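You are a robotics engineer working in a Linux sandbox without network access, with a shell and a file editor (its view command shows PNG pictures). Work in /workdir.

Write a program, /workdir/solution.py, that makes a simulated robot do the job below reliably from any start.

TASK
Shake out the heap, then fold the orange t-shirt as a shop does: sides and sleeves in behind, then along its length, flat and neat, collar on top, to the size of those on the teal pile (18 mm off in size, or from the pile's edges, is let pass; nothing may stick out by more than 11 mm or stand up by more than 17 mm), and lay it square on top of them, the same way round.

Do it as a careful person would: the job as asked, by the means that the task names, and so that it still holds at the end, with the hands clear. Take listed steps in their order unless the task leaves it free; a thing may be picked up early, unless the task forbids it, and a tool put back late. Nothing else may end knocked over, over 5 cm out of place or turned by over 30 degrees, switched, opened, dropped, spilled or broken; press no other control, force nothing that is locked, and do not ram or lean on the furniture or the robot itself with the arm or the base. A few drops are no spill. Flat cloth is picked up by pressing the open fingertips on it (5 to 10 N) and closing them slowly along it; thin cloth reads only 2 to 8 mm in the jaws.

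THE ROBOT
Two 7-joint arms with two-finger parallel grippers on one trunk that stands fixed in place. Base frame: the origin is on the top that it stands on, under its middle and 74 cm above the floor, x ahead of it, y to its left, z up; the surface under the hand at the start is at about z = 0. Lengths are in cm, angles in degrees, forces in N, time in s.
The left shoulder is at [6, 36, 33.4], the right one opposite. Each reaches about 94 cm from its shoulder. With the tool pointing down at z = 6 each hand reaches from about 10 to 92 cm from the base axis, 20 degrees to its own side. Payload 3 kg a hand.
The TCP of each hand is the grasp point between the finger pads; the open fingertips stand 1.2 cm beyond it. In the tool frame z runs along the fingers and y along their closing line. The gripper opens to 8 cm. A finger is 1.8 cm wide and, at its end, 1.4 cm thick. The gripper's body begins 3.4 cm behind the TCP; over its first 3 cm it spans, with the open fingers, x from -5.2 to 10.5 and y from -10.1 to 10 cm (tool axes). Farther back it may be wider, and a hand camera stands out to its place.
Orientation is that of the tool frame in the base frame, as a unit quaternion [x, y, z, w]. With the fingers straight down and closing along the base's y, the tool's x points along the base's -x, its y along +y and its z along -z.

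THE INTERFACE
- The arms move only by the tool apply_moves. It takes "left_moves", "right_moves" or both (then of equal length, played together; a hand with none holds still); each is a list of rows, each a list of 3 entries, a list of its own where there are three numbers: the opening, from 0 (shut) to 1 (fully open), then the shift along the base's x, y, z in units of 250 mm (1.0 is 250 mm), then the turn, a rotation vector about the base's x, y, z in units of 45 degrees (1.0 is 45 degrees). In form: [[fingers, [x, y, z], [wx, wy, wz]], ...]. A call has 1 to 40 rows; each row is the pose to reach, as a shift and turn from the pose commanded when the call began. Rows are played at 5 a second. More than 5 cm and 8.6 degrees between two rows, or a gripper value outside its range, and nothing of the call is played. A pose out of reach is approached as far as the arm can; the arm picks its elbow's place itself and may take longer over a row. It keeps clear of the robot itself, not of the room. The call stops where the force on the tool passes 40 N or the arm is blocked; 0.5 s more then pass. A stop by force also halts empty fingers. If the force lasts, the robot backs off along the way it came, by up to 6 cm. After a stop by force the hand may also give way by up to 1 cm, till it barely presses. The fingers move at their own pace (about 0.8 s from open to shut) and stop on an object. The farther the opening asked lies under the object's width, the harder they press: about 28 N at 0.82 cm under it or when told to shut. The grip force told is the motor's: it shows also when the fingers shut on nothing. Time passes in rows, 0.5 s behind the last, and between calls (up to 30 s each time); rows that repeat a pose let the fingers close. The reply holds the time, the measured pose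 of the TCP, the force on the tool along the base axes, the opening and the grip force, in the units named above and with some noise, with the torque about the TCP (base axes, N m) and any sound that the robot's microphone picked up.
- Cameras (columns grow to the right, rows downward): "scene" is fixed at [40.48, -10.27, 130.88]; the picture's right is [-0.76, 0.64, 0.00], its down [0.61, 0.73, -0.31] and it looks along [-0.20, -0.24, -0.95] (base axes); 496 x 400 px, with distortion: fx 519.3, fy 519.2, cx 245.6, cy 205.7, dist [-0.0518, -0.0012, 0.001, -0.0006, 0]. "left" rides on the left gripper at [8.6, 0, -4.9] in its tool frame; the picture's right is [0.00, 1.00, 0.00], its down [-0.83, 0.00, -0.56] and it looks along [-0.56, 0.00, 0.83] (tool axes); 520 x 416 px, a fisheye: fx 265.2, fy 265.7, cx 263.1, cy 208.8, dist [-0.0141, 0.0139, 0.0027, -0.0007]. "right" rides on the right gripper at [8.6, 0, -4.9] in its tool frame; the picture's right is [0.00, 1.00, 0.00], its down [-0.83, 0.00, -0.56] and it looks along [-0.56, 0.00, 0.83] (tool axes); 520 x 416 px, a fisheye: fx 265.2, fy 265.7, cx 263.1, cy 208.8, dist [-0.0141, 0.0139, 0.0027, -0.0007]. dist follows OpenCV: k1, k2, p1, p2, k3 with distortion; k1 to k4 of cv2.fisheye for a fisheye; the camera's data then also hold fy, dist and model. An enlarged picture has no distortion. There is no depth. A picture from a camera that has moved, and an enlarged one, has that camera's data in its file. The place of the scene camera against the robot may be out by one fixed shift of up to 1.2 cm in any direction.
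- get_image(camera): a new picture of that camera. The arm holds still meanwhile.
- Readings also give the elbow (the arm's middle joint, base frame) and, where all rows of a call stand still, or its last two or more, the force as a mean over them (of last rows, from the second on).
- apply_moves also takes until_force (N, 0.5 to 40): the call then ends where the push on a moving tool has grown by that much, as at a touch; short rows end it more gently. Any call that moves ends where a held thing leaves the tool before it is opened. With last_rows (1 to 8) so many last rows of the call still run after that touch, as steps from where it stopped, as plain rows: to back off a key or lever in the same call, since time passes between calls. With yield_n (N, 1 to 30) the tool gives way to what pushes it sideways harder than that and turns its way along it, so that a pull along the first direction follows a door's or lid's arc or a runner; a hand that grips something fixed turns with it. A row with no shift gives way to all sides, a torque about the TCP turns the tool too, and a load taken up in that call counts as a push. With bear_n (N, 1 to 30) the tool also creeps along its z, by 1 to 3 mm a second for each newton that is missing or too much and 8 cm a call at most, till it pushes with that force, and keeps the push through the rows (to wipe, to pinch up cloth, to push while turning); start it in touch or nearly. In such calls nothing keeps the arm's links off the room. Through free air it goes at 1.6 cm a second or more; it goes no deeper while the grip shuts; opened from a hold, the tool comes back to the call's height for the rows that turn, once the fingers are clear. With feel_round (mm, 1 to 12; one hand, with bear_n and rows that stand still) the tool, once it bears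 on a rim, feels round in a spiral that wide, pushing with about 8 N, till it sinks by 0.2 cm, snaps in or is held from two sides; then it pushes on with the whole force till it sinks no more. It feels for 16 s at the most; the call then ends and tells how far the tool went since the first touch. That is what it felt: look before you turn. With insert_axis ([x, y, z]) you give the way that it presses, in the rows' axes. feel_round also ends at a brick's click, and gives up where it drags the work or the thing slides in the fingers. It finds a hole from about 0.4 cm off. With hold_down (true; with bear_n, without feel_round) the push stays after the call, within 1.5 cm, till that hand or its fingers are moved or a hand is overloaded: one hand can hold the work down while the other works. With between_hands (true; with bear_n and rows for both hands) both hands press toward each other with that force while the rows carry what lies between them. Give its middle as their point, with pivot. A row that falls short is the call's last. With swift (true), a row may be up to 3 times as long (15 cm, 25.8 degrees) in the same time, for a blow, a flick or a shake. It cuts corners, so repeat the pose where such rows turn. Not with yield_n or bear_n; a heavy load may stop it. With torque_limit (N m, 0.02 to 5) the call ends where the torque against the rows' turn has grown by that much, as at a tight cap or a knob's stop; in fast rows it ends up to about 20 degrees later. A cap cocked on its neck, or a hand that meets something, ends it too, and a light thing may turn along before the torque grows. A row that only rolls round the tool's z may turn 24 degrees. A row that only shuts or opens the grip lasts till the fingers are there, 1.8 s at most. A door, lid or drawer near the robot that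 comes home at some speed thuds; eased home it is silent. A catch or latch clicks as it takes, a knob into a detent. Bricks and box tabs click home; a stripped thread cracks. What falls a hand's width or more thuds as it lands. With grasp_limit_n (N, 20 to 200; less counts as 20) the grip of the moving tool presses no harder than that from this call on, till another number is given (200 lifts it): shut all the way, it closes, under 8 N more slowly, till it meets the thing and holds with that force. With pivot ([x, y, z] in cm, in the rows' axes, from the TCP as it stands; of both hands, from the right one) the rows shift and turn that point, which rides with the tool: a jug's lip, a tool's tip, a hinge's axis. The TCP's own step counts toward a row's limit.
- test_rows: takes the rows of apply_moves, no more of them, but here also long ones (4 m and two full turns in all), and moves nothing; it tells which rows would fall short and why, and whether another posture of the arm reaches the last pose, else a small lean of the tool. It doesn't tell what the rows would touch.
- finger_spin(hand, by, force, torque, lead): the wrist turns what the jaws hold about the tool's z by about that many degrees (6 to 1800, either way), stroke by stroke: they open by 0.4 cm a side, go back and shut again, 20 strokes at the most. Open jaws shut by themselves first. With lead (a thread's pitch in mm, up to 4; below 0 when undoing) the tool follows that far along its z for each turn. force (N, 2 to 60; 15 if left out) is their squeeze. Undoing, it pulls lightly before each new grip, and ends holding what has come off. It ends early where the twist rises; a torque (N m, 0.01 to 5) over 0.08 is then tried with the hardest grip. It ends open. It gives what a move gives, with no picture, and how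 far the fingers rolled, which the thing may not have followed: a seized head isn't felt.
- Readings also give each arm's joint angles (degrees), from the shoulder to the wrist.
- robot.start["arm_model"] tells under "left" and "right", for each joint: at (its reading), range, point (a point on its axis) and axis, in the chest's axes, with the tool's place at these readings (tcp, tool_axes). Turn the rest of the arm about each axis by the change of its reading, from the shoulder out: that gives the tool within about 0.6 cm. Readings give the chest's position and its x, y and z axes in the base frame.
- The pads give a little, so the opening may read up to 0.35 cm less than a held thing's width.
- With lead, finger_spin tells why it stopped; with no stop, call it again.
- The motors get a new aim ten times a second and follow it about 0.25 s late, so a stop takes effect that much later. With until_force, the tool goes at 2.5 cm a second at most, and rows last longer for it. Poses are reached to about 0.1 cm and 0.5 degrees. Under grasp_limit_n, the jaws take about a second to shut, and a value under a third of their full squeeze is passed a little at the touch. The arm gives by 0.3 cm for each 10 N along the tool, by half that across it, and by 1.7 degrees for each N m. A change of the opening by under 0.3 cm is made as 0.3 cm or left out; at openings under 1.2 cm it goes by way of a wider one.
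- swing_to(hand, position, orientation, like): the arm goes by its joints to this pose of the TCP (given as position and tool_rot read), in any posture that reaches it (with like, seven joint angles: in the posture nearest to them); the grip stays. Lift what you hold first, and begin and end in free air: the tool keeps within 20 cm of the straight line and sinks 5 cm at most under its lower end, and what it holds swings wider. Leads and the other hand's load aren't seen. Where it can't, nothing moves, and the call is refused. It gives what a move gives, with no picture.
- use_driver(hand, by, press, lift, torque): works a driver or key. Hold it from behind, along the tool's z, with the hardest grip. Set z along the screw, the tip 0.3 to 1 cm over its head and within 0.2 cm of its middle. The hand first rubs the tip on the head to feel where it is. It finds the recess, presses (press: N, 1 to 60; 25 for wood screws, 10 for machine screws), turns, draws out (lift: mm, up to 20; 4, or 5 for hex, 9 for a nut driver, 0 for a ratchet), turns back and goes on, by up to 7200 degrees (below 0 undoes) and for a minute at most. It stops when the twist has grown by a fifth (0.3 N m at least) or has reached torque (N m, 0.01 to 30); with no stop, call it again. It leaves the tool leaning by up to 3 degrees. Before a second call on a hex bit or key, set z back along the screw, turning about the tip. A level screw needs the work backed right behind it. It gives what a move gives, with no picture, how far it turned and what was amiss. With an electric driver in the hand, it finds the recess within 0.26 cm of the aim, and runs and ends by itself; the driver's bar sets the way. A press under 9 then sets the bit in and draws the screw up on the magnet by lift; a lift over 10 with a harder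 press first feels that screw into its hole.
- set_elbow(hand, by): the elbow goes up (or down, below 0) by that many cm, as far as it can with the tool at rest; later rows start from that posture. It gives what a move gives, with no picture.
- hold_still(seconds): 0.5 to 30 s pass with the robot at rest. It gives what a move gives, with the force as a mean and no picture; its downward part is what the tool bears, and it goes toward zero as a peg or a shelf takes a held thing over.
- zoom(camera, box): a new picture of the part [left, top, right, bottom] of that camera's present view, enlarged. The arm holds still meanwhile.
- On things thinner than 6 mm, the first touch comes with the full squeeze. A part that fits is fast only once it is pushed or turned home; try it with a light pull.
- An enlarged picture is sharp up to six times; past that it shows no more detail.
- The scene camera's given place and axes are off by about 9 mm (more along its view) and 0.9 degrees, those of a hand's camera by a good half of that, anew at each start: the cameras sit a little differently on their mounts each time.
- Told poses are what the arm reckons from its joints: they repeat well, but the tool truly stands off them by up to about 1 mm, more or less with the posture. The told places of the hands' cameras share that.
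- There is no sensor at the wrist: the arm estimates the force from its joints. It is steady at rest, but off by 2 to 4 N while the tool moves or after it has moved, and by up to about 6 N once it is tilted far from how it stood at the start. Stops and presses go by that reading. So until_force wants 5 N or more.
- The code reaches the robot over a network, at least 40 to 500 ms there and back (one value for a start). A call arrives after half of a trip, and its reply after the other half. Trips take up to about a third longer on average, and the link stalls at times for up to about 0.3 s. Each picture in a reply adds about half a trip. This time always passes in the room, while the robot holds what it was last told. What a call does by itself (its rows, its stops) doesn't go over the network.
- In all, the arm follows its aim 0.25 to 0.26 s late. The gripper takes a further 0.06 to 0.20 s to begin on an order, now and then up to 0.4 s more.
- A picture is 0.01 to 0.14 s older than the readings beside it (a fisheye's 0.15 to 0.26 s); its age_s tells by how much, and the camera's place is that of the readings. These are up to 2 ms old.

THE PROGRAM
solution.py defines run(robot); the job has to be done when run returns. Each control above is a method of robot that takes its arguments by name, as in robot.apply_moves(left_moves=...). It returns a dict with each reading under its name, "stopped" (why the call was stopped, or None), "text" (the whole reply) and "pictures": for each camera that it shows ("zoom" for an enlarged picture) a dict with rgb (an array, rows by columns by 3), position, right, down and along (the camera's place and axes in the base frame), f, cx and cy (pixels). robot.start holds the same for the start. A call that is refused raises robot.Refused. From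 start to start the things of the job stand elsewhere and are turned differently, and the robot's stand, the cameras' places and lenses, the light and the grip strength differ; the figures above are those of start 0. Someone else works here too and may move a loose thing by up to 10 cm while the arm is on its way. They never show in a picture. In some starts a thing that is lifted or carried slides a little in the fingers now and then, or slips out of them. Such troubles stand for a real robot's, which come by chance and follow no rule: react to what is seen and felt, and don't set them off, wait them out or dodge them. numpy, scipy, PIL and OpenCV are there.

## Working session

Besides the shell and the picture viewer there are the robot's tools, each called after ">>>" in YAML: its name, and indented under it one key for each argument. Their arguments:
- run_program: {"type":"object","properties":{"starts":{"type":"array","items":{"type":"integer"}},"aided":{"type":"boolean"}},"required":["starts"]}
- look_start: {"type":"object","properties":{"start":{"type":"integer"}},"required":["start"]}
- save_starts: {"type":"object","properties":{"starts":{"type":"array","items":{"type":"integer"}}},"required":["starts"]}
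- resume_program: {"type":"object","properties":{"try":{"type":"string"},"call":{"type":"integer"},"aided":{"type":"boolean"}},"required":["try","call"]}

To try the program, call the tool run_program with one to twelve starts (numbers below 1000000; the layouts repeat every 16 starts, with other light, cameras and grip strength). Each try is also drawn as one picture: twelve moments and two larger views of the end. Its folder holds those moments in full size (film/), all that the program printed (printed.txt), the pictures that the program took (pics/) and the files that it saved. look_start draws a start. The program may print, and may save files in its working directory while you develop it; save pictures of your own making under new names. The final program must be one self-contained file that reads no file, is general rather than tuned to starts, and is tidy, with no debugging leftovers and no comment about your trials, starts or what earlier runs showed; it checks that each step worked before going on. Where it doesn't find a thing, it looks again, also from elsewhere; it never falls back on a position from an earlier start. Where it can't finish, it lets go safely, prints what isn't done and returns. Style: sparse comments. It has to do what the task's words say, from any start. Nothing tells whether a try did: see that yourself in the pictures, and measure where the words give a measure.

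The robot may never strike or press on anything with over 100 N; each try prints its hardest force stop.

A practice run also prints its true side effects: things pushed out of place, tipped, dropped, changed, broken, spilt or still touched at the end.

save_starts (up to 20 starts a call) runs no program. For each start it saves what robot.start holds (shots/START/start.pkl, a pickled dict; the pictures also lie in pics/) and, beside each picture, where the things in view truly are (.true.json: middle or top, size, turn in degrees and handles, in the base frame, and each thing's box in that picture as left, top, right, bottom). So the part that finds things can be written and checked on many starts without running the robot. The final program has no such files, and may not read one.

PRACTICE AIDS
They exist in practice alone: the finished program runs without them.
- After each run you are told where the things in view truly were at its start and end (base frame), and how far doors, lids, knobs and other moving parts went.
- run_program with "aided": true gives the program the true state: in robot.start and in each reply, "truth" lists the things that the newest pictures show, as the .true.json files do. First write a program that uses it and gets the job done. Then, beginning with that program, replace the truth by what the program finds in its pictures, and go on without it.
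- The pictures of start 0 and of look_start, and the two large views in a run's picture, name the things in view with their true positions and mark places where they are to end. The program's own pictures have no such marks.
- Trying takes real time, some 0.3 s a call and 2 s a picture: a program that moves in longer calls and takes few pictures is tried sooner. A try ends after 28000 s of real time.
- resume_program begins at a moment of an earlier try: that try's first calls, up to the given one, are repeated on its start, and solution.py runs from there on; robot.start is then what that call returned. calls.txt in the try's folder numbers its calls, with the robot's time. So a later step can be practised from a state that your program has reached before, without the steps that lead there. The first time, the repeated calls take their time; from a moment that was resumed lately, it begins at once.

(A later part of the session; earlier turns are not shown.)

```bash
cd /workdir; ls dev runs | head -120; wc -l dev/*.py; cat dev/base.py
```

```text
dev:
base.py
build.sh
common.py
dbg.py
dry.py
exp1.py
exp2.py
fake.py
fast.py
job.py
job_016.py
job_017.py
job_old.py
kin.py
looks.py
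main.py
shape.py
sheet.py
show.sh
smoke.py
t1.py
t2.py
t3.py
t4.py
t5.py
viz.py

runs:
002_start1
003_start0
004_start0
005_start0
006_start0
007_start15
007_start3
007_start6
007_start9
008_start0
008_start13
008_start15
008_start3
008_start6
008_start9
009_start0
009_start3
009_start6
009_start9
010_start6
011_start0
011_start1
011_start3
012_start0
012_start1
012_start3
013_start0
013_start1
013_start13
013_start3
013_start6
013_start9
014_start0
014_start1
014_start10
014_start11
014_start2
014_start3
014_start4
014_start5
014_start6
014_start7
014_start8
014_start9
015_start0
015_start1
015_start2
015_start3
015_start4
015_start5
016_start16
016_start17
016_start18
016_start19
016_start20
016_start21
016_start22
016_start23
016_start24
016_start25
016_start26
016_start27
017_start0
017_start1
017_start10
017_start11
017_start2
017_start3
017_start4
017_start5
017_start6
017_start7
017_start8
017_start9
018_start1
018_start13
018_start15
018_start2
018_start3
018_start5
018_start6
018_start9
   201 dev/base.py
    23 dev/common.py
    22 dev/dbg.py
    71 dev/dry.py
    66 dev/exp1.py
    17 dev/exp2.py
    27 dev/fake.py
    27 dev/fast.py
   577 dev/job.py
   449 dev/job_016.py
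   510 dev/job_017.py
   299 dev/job_old.py
    53 dev/kin.py
    15 dev/looks.py
    32 dev/main.py
   140 dev/shape.py
    14 dev/sheet.py
     6 dev/smoke.py
    15 dev/t1.py
    10 dev/t2.py
     8 dev/t3.py
    15 dev/t4.py
    19 dev/t5.py
    33 dev/viz.py
  2649 total
import numpy as np
import cv2
from scipy import ndimage, optimize, stats
from scipy.spatial.transform import Rotation as Rot

HANDS = ("left", "right")
OTHER = {"left": "right", "right": "left"}
SIDE = {"left": 1, "right": -1}
SHOULDER = {"left": np.array([6.0, 36.0, 33.4]), "right": np.array([6.0, -36.0, 33.4])}
DOWN = Rot.from_quat([0, 1, 0, 0])
TIP = 1.24
WRIST_NEAR, WRIST_FAR = 25.0, 69.5
BOX = (-6.0, 66.0, -96.0, 80.0)
RES = 0.2


def unit(v):
    v = np.asarray(v, float)
    return v / max(np.linalg.norm(v), 1e-9)


def at(xy, z):
    return np.array([xy[0], xy[1], z], float)


def heading(v):
    return np.degrees(np.arctan2(v[1], v[0]))


def tool(yaw=0.0, lean=0.0, roll=0.0):
    """Fingers down, closing across `yaw`; lean swings them toward the camera's side, roll to the left."""
    return Rot.from_euler("ZXY", [yaw, roll, lean], degrees=True) * DOWN


def wrist_gap(hand, pos, rot):
    axis = rot.apply([0, 0, 1])
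    v = SHOULDER[hand] - (pos - 20.7 * axis)
    along = np.sum(v * axis, -1)
    return np.hypot(np.sqrt(np.maximum(np.sum(v * v, -1) - along**2, 0)) - 8.8, along)


def eased(hand, pos, rot):
    """The least lean toward or away from the shoulder that keeps the wrist in reach."""
    gap = wrist_gap(hand, pos, rot)
    if WRIST_NEAR <= gap <= WRIST_FAR:
        return rot
    out = pos - SHOULDER[hand]
    axis = unit([out[1], -out[0], 0]) * (1 if gap > WRIST_FAR else -1)
    turns = Rot.from_rotvec(np.arange(0, 80, 0.5)[:, None] * axis, degrees=True) * rot
    gaps = wrist_gap(hand, pos, turns)
    return turns[int(np.argmin(np.maximum(0, np.maximum(gaps - WRIST_FAR, WRIST_NEAR - gaps))))]


class Arms:
    def __init__(self, robot):
        self.robot = robot
        self.last = robot.start
        self.pos, self.rot, self.aim = {}, {}, {}
        self.sync()
        self.grip = {h: min(1.0, robot.start[h + "_opening"] / 8) * (robot.start[h + "_grip_force"] < 5) for h in HANDS}

    def sync(self, hands=HANDS):
        for h in hands:
            self.pos[h] = np.array(self.last[h + "_position"], float)
            self.rot[h] = Rot.from_quat(self.last[h + "_tool_rot"])
            t = self.rot[h] * DOWN.inv()
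            yaw, roll, lean = t.as_euler("ZXY", degrees=True)
            low = -150 if h == "left" else -60
            self.aim.setdefault(h, np.array([(yaw - low + 90) % 360 + low - 90, lean, roll]))

    def play(self, paths, **kw):
        n = max(len(p) for p in paths.values())
        paths = {h: list(p) + [p[-1]] * (n - len(p)) for h, p in paths.items()}
        for i in range(0, n, 40):
            args = {}
            for h, path in paths.items():
                args[h + "_moves"] = [[float(g), ((p - self.pos[h]) / 25).tolist(),
                                       ((r * self.rot[h].inv()).as_rotvec(degrees=True) / 45).tolist()]
                                      for p, r, g in path[i:i + 40]]
            self.last = self.robot.apply_moves(**args, **kw)
            for h, path in paths.items():
                p, r, g = path[i:i + 40][-1]
                self.pos[h], self.rot[h], self.grip[h] = np.array(p, float), r, g
            if self.last["stopped"] or "out of reach" in self.last["text"]:
                self.sync(paths)
                say(self.last, "SHORT", True)
                return False
        return True

    def plan(self, ways, step, turn):
        """ways: for each hand equally many (position, (yaw, lean), grip); None keeps a value."""
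        state = {h: (self.pos[h], self.aim[h], self.grip[h]) for h in ways}
        off = {h: (self.rot[h] * eased(h, self.pos[h], tool(*self.aim[h])).inv()).as_rotvec() for h in ways}
        rows = {h: [] for h in ways}
        for k in range(len(next(iter(ways.values())))):
            legs = {}
            for h in ways:
                new = (list(ways[h][k]) + [None] * 3)[:3]
                new = [a if b is None else np.array(b, float) for a, b in zip(state[h], new)]
                new[1] = np.r_[new[1], 0][:3]
                legs[h], state[h] = (state[h], new), new

            def pose(h, t):
                (p0, a0, _), (p1, a1, g) = legs[h]
                p = p0 + (p1 - p0) * t
                return p, Rot.from_rotvec(off[h] * (1 - t) * (k == 0)) * eased(h, p, tool(*(a0 + (a1 - a0) * t))), float(g)

            ts = np.linspace(0, 1, 33)
            cost = np.full(32, 1e-6)
            for h in ways:
                fine = [pose(h, t) for t in ts]
                cost = np.maximum(cost, [max(np.linalg.norm(b[0] - a[0]) / step, np.degrees((b[1] * a[1].inv()).magnitude()) / turn)
                                         for a, b in zip(fine, fine[1:])])
            total = np.r_[0, np.cumsum(cost)]
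            n = int(np.ceil(total[-1]))
            for t in np.interp(np.arange(1, n + 1) / n * total[-1], total, ts):
                for h in ways:
                    rows[h].append(pose(h, t))
        return rows, {h: state[h][1] for h in ways}

    def go(self, step=4.5, turn=7.5, **ways):
        rows, aim = self.plan(ways, step, turn)
        self.aim.update(aim)
        return self.play(rows, **({"swift": True} if step > 5 or turn > 8.6 else {}))

    def swing(self, hand, pos, aim, like):
        """Go to a pose in free air and arrive there in a given posture."""
        try:
            self.last = self.robot.swing_to(hand=hand, position=[float(v) for v in pos], orientation=tool(*aim).as_quat().tolist(), like=like)
        except self.robot.Refused:
            log("swing refused", hand)
            return self.go(**{hand: [(pos, aim)]})
        self.aim[hand] = np.r_[aim, 0][:3].astype(float)
        self.sync([hand])
        say(self.last, "swing", True)
        return not self.last["stopped"]

    def pinch(self, hands, force):
        paths = {h: [(self.pos[h], self.rot[h], self.grip[h] * k) for k in (1, 1, 0.5, 0)] for h in hands}
        if not self.play(paths, bear_n=force):
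            self.play({h: [(self.pos[h], self.rot[h], 0)] * 2 for h in hands})
        self.sync(hands)


def project(pic, pts):
    d = np.asarray(pts, float) - pic["position"]
    x, y, z = d @ pic["right"], d @ pic["down"], d @ pic["along"]
    k = pic.get("dist")
    if pic.get("model") == "fisheye":
        r = np.hypot(x, y) + 1e-9
        t = np.arctan2(r, z)
        s = t * (1 + k[0] * t**2 + k[1] * t**4 + k[2] * t**6 + k[3] * t**8) / r
        u, v, bad = x * s, y * s, t > 1.05
    else:
        bad = z < 1e-3
        z = np.where(bad, 1, z)
        u, v = x / z, y / z
    return np.where(bad[..., None], -1e4, np.stack([pic["f"] * u + pic["cx"], pic.get("fy", pic["f"]) * v + pic["cy"]], -1))


def plane(box, res, z=0.0):
    X, Y = np.meshgrid(np.arange(box[0], box[1], res), np.arange(box[2], box[3], res), indexing="ij")
    return np.stack([X, Y, np.full_like(X, z)], -1)


def sample(pic, image, pts):
    uv = project(pic, pts).astype(np.float32)
    return cv2.remap(image, uv[..., 0], uv[..., 1], cv2.INTER_LINEAR)


def ortho(pic, box, res, z=0.0):
    return sample(pic, pic["rgb"], plane(box, res, z))


def hues(pic):
    log = np.log(cv2.GaussianBlur(pic["rgb"].astype(np.float32), (0, 0), 0.8) + 3)
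    return np.dstack([log[..., 0] - log[..., 1], log[..., 1] - log[..., 2], log[..., 0]])


def wood_hue(pic):
    h = sample(pic, hues(pic), plane((-5, 50, -85, 70), 0.5)).reshape(-1, 3)
    h = h[(h[:, 2] > 3.5) & (h[:, 1] > 0.12) & (h[:, 0] > -0.1)]
    h = h[h[:, 0] < np.percentile(h[:, 0], 25) + 0.1]
    return np.median(h[:, :2], 0)


def orange(pic, wood):
    h = hues(pic)
    return np.where((h[..., 1] > wood[1] - 0.08) & (h[..., 2] > 2.3), h[..., 0] - wood[0], 0).astype(np.float32)


def biggest(mask):
    lab, n = ndimage.label(mask)
    return lab == 1 + np.argmax(np.bincount(lab.ravel())[1:]) if n else mask


def zoom_on(robot, hand, pic, xy, half, z=0.5):
    uv = project(pic, np.array([[xy[0] + a, xy[1] + b, z] for a in (-half, half) for b in (-half, half)]))
    h, w = pic["rgb"].shape[:2]
    lo, hi = np.maximum(uv.min(0), 0), np.minimum(uv.max(0), [w - 1, h - 1])
    return robot.zoom(camera=hand, box=[int(v) for v in (*lo, *hi)])["pictures"]["zoom"]
```

```bash
cd /workdir; cat dev/shape.py; cat dev/dbg.py; cat dev/main.py; cat dev/dry.py; cat dev/build.sh
```

```text
# ---------------------------------------------------------------- the shirt's cut
# u runs across the shirt from its middle, v down it from the line of the neck points.
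HALF_CUT = np.array([[0, 1.3], [3, 1.0], [5.65, 0], [6.8, 1.0], [16, 4.5], [27.3, 11.5], [21.5, 21], [17.4, 19.6], [16.6, 47.4], [0, 47.4]])
CUT = np.vstack([HALF_CUT, HALF_CUT[-2:0:-1] * [-1, 1]])
LENGTH = 47.4
SLEEVE, HEM = HALF_CUT[5], HALF_CUT[8]


def cut_distance():
    grid = np.zeros((1400, 1400), np.uint8)
    cv2.fillPoly(grid, [np.round((CUT[:, ::-1] + [45, 70]) * 10).astype(np.int32)], 1)
    return ((ndimage.distance_transform_edt(1 - grid) - ndimage.distance_transform_edt(grid)) / 10).astype(np.float32)


CUT_DISTANCE = cut_distance()


def across(v):
    return np.array([-v[1], v[0]])


def toward(angle):
    return np.array([np.cos(np.radians(angle)), np.sin(np.radians(angle))])


class Lie:
    """The cut laid on the table, perhaps with one straight fold; the part with the neck stays in place."""

    def __init__(self, q):
        self.q = np.array(q, float)
        self.down = toward(q[2])
        self.side = across(self.down)
        self.axes = np.array([self.side * q[3], self.down * q[3] + self.side * q[4]])
        self.origin = self.q[:2] - np.array([0, LENGTH / 2]) @ self.axes
        self.fold = (toward(q[5]), q[6] + toward(q[5]) @ self.q[:2]) if len(q) > 5 else None
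        self.miss = 1.0

    def depth(self, xy):
        return xy @ self.fold[0] - self.fold[1] if self.fold else np.full(np.shape(xy)[:-1], 99.0)

    def mirror(self, xy):
        return xy - 2 * self.depth(xy)[..., None] * self.fold[0]

    def unfolded(self, uv):
        return self.origin + np.asarray(uv, float) @ self.axes

    def place(self, uv):
        xy = self.unfolded(uv)
        return np.where(self.depth(xy)[..., None] < 0, self.mirror(xy), xy) if self.fold else xy

    def cut(self, xy):
        return (np.asarray(xy, float) - self.origin) @ np.linalg.inv(self.axes)

    def layer(self, xy):
        return ndimage.map_coordinates(CUT_DISTANCE, ((self.cut(xy).reshape(-1, 2) + [70, 45]) * 10).T, order=1, mode="nearest")

    def bare(self, uv):
        """Whether no other part of the shirt lies over or under this point of the cut."""
        return not self.fold or self.layer(self.mirror(self.unfolded(uv)))[0] > 0

    def outside(self, xy):
        if not self.fold:
            return self.layer(xy)
        return np.maximum(np.minimum(self.layer(xy), self.layer(self.mirror(xy))), -self.depth(xy))


def fit_lie(view, folded, within=True, guesses=()):
    """The lie whose outline best matches the shirt's; `miss` is the share of area that differs."""
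    pts = view.xy[view.shirt]
    near = ndimage.distance_transform_edt(~view.shirt) * RES < 14
    known = (view.shirt | view.table) & near & within

    def cells(k):
        keep = known[::k, ::k]
        return view.xy[::k, ::k][keep], view.shirt[::k, ::k][keep].astype(float), (k * RES) ** 2

    def errors(q, grid, soft):
        xy, seen, area = grid
        lie = Lie(q)
        e = (np.clip(0.5 - lie.outside(xy) / soft, 0, 1) - seen) * np.sqrt(area)
        return np.r_[e, (q[3] - 1) * 120, q[4] * 60]

    coarse, fine = cells(10), cells(3)
    mid = pts.mean(0)
    inner = plane((-28, 28, 0, LENGTH), 2.0)[..., :2].reshape(-1, 2)
    inner = inner[Lie([LENGTH / 2, 0, 0, 1, 0]).layer(inner[:, ::-1]) < 0]
    guesses = list(guesses)
    if guesses:
        pass
    elif not folded:
        guesses = [[*(mid + s), a, 1, 0] for a in range(0, 360, 15) for s in ([0, 0], [5, 0])]
    else:
        hull = cv2.approxPolyDP(cv2.convexHull(pts.astype(np.float32)), 1.5, True)[:, 0]
        edges = sorted(zip(hull, np.roll(hull, -1, 0)), key=lambda e: -np.linalg.norm(e[0] - e[1]))
        for a, b in edges[:3]:
            t = unit(b - a)
            n = across(t) * np.sign(across(t) @ (mid - a))
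            for angle in range(0, 360, 12):
                for gap in range(-6, 22, 4):
                    q = np.array([*(a + n * gap), angle, 1, 0, heading(n), -gap])
                    q[:2] += t * ((mid - Lie(q).place(inner).mean(0)) @ t)
                    if Lie(q).depth(Lie(q).origin) > -3:
                        guesses.append(q)
    guesses.sort(key=lambda q: np.sum(errors(q, coarse, 4) ** 2))
    scale = np.array([1, 1, 3, 0.03, 0.03, 3, 1])[:len(guesses[0])]

    def refine(q, grid, soft):
        q = np.array(q, float)
        r = optimize.least_squares(lambda d: errors(q + (d - 1) * scale, grid, soft), np.ones(len(q)), diff_step=0.03, max_nfev=25)
        return r.cost, q + (r.x - 1) * scale

    _, q = min((refine(q, coarse, 4) for q in guesses[:12]), key=lambda r: r[0])
    lie = Lie(refine(q, fine, 1.2)[1])
    lie.miss = np.mean((lie.outside(fine[0]) < 0) != (fine[1] > 0)) / np.mean(fine[1])
    return lie


class View:
    """Pictures laid onto a level plane and sorted into shirt, pile, table and unknown."""

    def __init__(self, shots, z=0.4):
        P = plane(BOX, RES, z)
        self.xy = P[..., :2]
        best = np.full(P.shape[:2], np.inf)
        hue = np.zeros(P.shape, np.float32)
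        for pic, wood in shots:
            h = sample(pic, hues(pic), P)
            far = np.linalg.norm(P - pic["position"], axis=2) ** 2 / pic["position"][2] / pic["f"]
            h[..., :2] -= wood
            use = (sample(pic, np.ones(pic["rgb"].shape[:2], np.float32), P) > 0.999) & (h[..., 2] > 2.3)
            far = np.where((h[..., 1] < -0.13) & (h[..., 0] > -0.3), far * 100, far)
            use &= far < best
            hue[use], best[use] = h[use], far[use]
        seen = np.isfinite(best)
        warm = seen & (hue[..., 1] > -0.1)
        self.shirt = ndimage.binary_fill_holes(biggest(ndimage.binary_opening(warm & (hue[..., 0] > 0.15), iterations=2)))
        self.table = warm & (np.abs(hue[..., 0]) < 0.15) & ~self.shirt
        self.pile = ndimage.binary_fill_holes(biggest(ndimage.binary_opening(seen & (hue[..., 0] < -0.3), iterations=2)))

import pickle, time
T0 = time.time()
LOG = open("log.txt", "w")
def log(*a):
    print(*[np.round(x, 1).tolist() if isinstance(x, np.ndarray) else round(float(x), 2) if isinstance(x, (float, np.floating)) else x for x in a], file=LOG, flush=True)
def say(r, tag="", loud=False):
    extra = [l for l in r["text"].split("\n") if not l.startswith(("left_", "right_", "time_s", "chest", "left joints", "right joints"))]
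    log(tag, "real %.0f sim %.1f" % (time.time() - T0, r["time_s"]), "L", np.array(r["left_position"]), r["left_opening"], np.array(r["left_force"]), "R", np.array(r["right_position"]), r["right_opening"], np.array(r["right_force"]), (r["stopped"] or "")[:70])
    if loud: log("    joints", r["left_joint angles"], r["right_joint angles"])
def truth(r, show=True):
    for t in r.get("truth", []) if not isinstance(r.get("truth"), dict) else r["truth"].get("things", []):
        if "orange" in t["name"]:
            c = np.array(t["own_corners"] + [t["neck"]])
            if show: log("   truth", c, "open", t["lies_open"], "top", t["top_z"])
            return t
PILE_AT = [(32.2,-9.6),(32.4,-6.4),(28.8,-6.2),(33.7,-15.7),(31.5,-8.3),(32,-5.3),(32.5,-4.5),(33.7,-8.3),(29.1,-6.9),(27.8,-6.1),(29.6,-9.3),(30.3,-5.4),(31,-14.9),(32.9,-14.5),(35.1,-14.7),(32.2,-14.9)]
def layout(robot):
    T = robot.start.get("truth", [])
    T = T.get("things", []) if isinstance(T, dict) else T
    c = max([t["centre"] for t in T if "teal" in t["name"]] or [[0, 0, 0]], key=lambda c: c[2])
    return int(np.argmin(np.linalg.norm(np.array(PILE_AT) - c[:2], axis=1)))

def variants(k):
    V["hem"], V["hem_in"] = ((90, 1.0), ("corner", 0), (0, 1.8))[k % 3]
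    V["drag"] = (14, 22)[k // 3 % 2]
    V["arc"] = (0.8, 1.0)[k // 2 % 2]
    V["gather"] = (2.5, 3.5)[k // 4 % 2]
    V["sleeve_yaw"] = (0, 58)[k // 6 % 2]
    V["hang"] = int(k % 5 in (1, 3))
    V["bite"] = (1.5, 2.5)[k % 2]


def run(robot):
    k = layout(robot)
    variants(k)
    log("layout", k, "V", V)
    job = Job(robot)
    try:
        view = job.fold_outer(*job.open_out(job.survey()))
        view = job.shift_strip(view)
        if V["hang"]:
            job.hang_on_pile(view)
        else:
            job.stack(job.fold_length(view))
    except Setback as e:
        print("setback", e)
        log("SETBACK", e)
        for h in HANDS:
            job.picture(h)
    except Exception:
        import traceback
        print("CRASH")
        log(traceback.format_exc())

def variants(k):
    V["hem"], V["hem_in"] = ((90, 1.0), ("corner", 0), (0, 1.8))[k % 3]
    V["drag"] = (14, 22)[k // 3 % 2]
    V["arc"] = (0.8, 1.0)[k // 2 % 2]
    V["gather"] = (2.5, 3.5)[k // 4 % 2]
    V["sleeve_yaw"] = (0, 58)[k // 6 % 2]
    V["hang"] = int(k % 5 in (1, 3))
    V["bite"] = (1.5, 2.5)[k % 2]


def pretend(job):
    import types
    xy = plane(BOX, RES)[..., :2]
    def lie(q): return Lie(q).outside(xy.reshape(-1, 2)).reshape(xy.shape[:2]) < 0
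    def rect(x0, x1, y0, y1): return (xy[..., 0] > x0) & (xy[..., 0] < x1) & (xy[..., 1] > y0) & (xy[..., 1] < y1)
    L = Lie([25, 33, 130, 1, 0]); a, b = L.unfolded([[27.3, 11.5], [-16.6, 47.4]]); n = across(unit(b - a)); n *= np.sign(n @ (L.origin - a))
    def stage(k):
        y = getattr(job, "pile_left", 0) + 4.5; yh = max(y + 23, 29)
        return dict(survey=lambda: rect(28, 40, -75, -65), spread=lambda: rect(33, 43, 18, 33), diag=lambda: lie([25, 33, 130, 1, 0, heading(n), (a - L.q[:2]) @ n]), lay_open=lambda: lie([31.5, 36, 88, 1, 0]),
                    flip=lambda: lie([27.3, 37, 83, 1, 0, -7, -10.7]), fold_outer=lambda: lie([27.3, 37, 83, 1, 0, -7, -10.7]) & (Lie([27.3, 37, 83, 1, 0, -7, -10.7]).depth(xy) < 21),
                    shift_strip=lambda: rect(27.5, 48.5, y, y + 47), fold_length=lambda: rect(27.5, 48.5, yh - 24, yh))[k]()
    cur = ["survey"]
    def wrap(name):
        f = getattr(job, name)
        def g(*a, **k):
            cur[0] = name; r = f(*a, **k)
            if name == "spread": cur[0] = "diag"
            return r
        g.__name__ = name
        setattr(job, name, g)
    for k in ("spread", "lay_open", "flip", "fold_outer", "shift_strip", "fold_length"): wrap(k)
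    real = job.view
    def view(*h, z=0.4):
        if cur[0] == "survey" or z > 3:
            v = real(*h, z=z); job.kept = getattr(job, "kept", v)
        else:
            v = types.SimpleNamespace(xy=xy, pile=job.kept.pile)
        top = (xy[..., 0] < 52.3) & (xy[..., 1] < 71) & (xy[..., 1] > -88)
        v.shirt = stage(cur[0]) & top; v.table = top & ~v.shirt & ~v.pile
        return v
    job.view = view; job.hang_length = lambda w: 53; job.face_up = lambda l: True
    job.holds = lambda h: job.arms.grip[h] == 0
    def pinch(hands, force): job.arms.play({h: [(job.arms.pos[h], job.arms.rot[h], 0)] for h in hands})
    job.arms.pinch = pinch
    t = job.tighten
    job.tighten = lambda most: t(most * 0.45)


def run(robot):
    k = layout(robot)
    variants(k)
    log("layout", k, "V", V)
    job = Job(robot)
    pretend(job)
    try:
        view = job.fold_outer(*job.open_out(job.survey()))
        view = job.shift_strip(view)
        if V["hang"]:
            job.hang_on_pile(view)
        else:
            job.stack(job.fold_length(view))
    except Setback as e:
        print("setback", e)
        log("SETBACK", e)
        for h in HANDS:
            job.picture(h)
    except Exception:
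        import traceback
        print("CRASH")
        log(traceback.format_exc())
#!/bin/bash
cd /workdir/dev; cat base.py shape.py dbg.py job.py ${1:-main.py} > ../solution.py; python -m pyflakes ../solution.py 2>/dev/null; python -m py_compile ../solution.py
```

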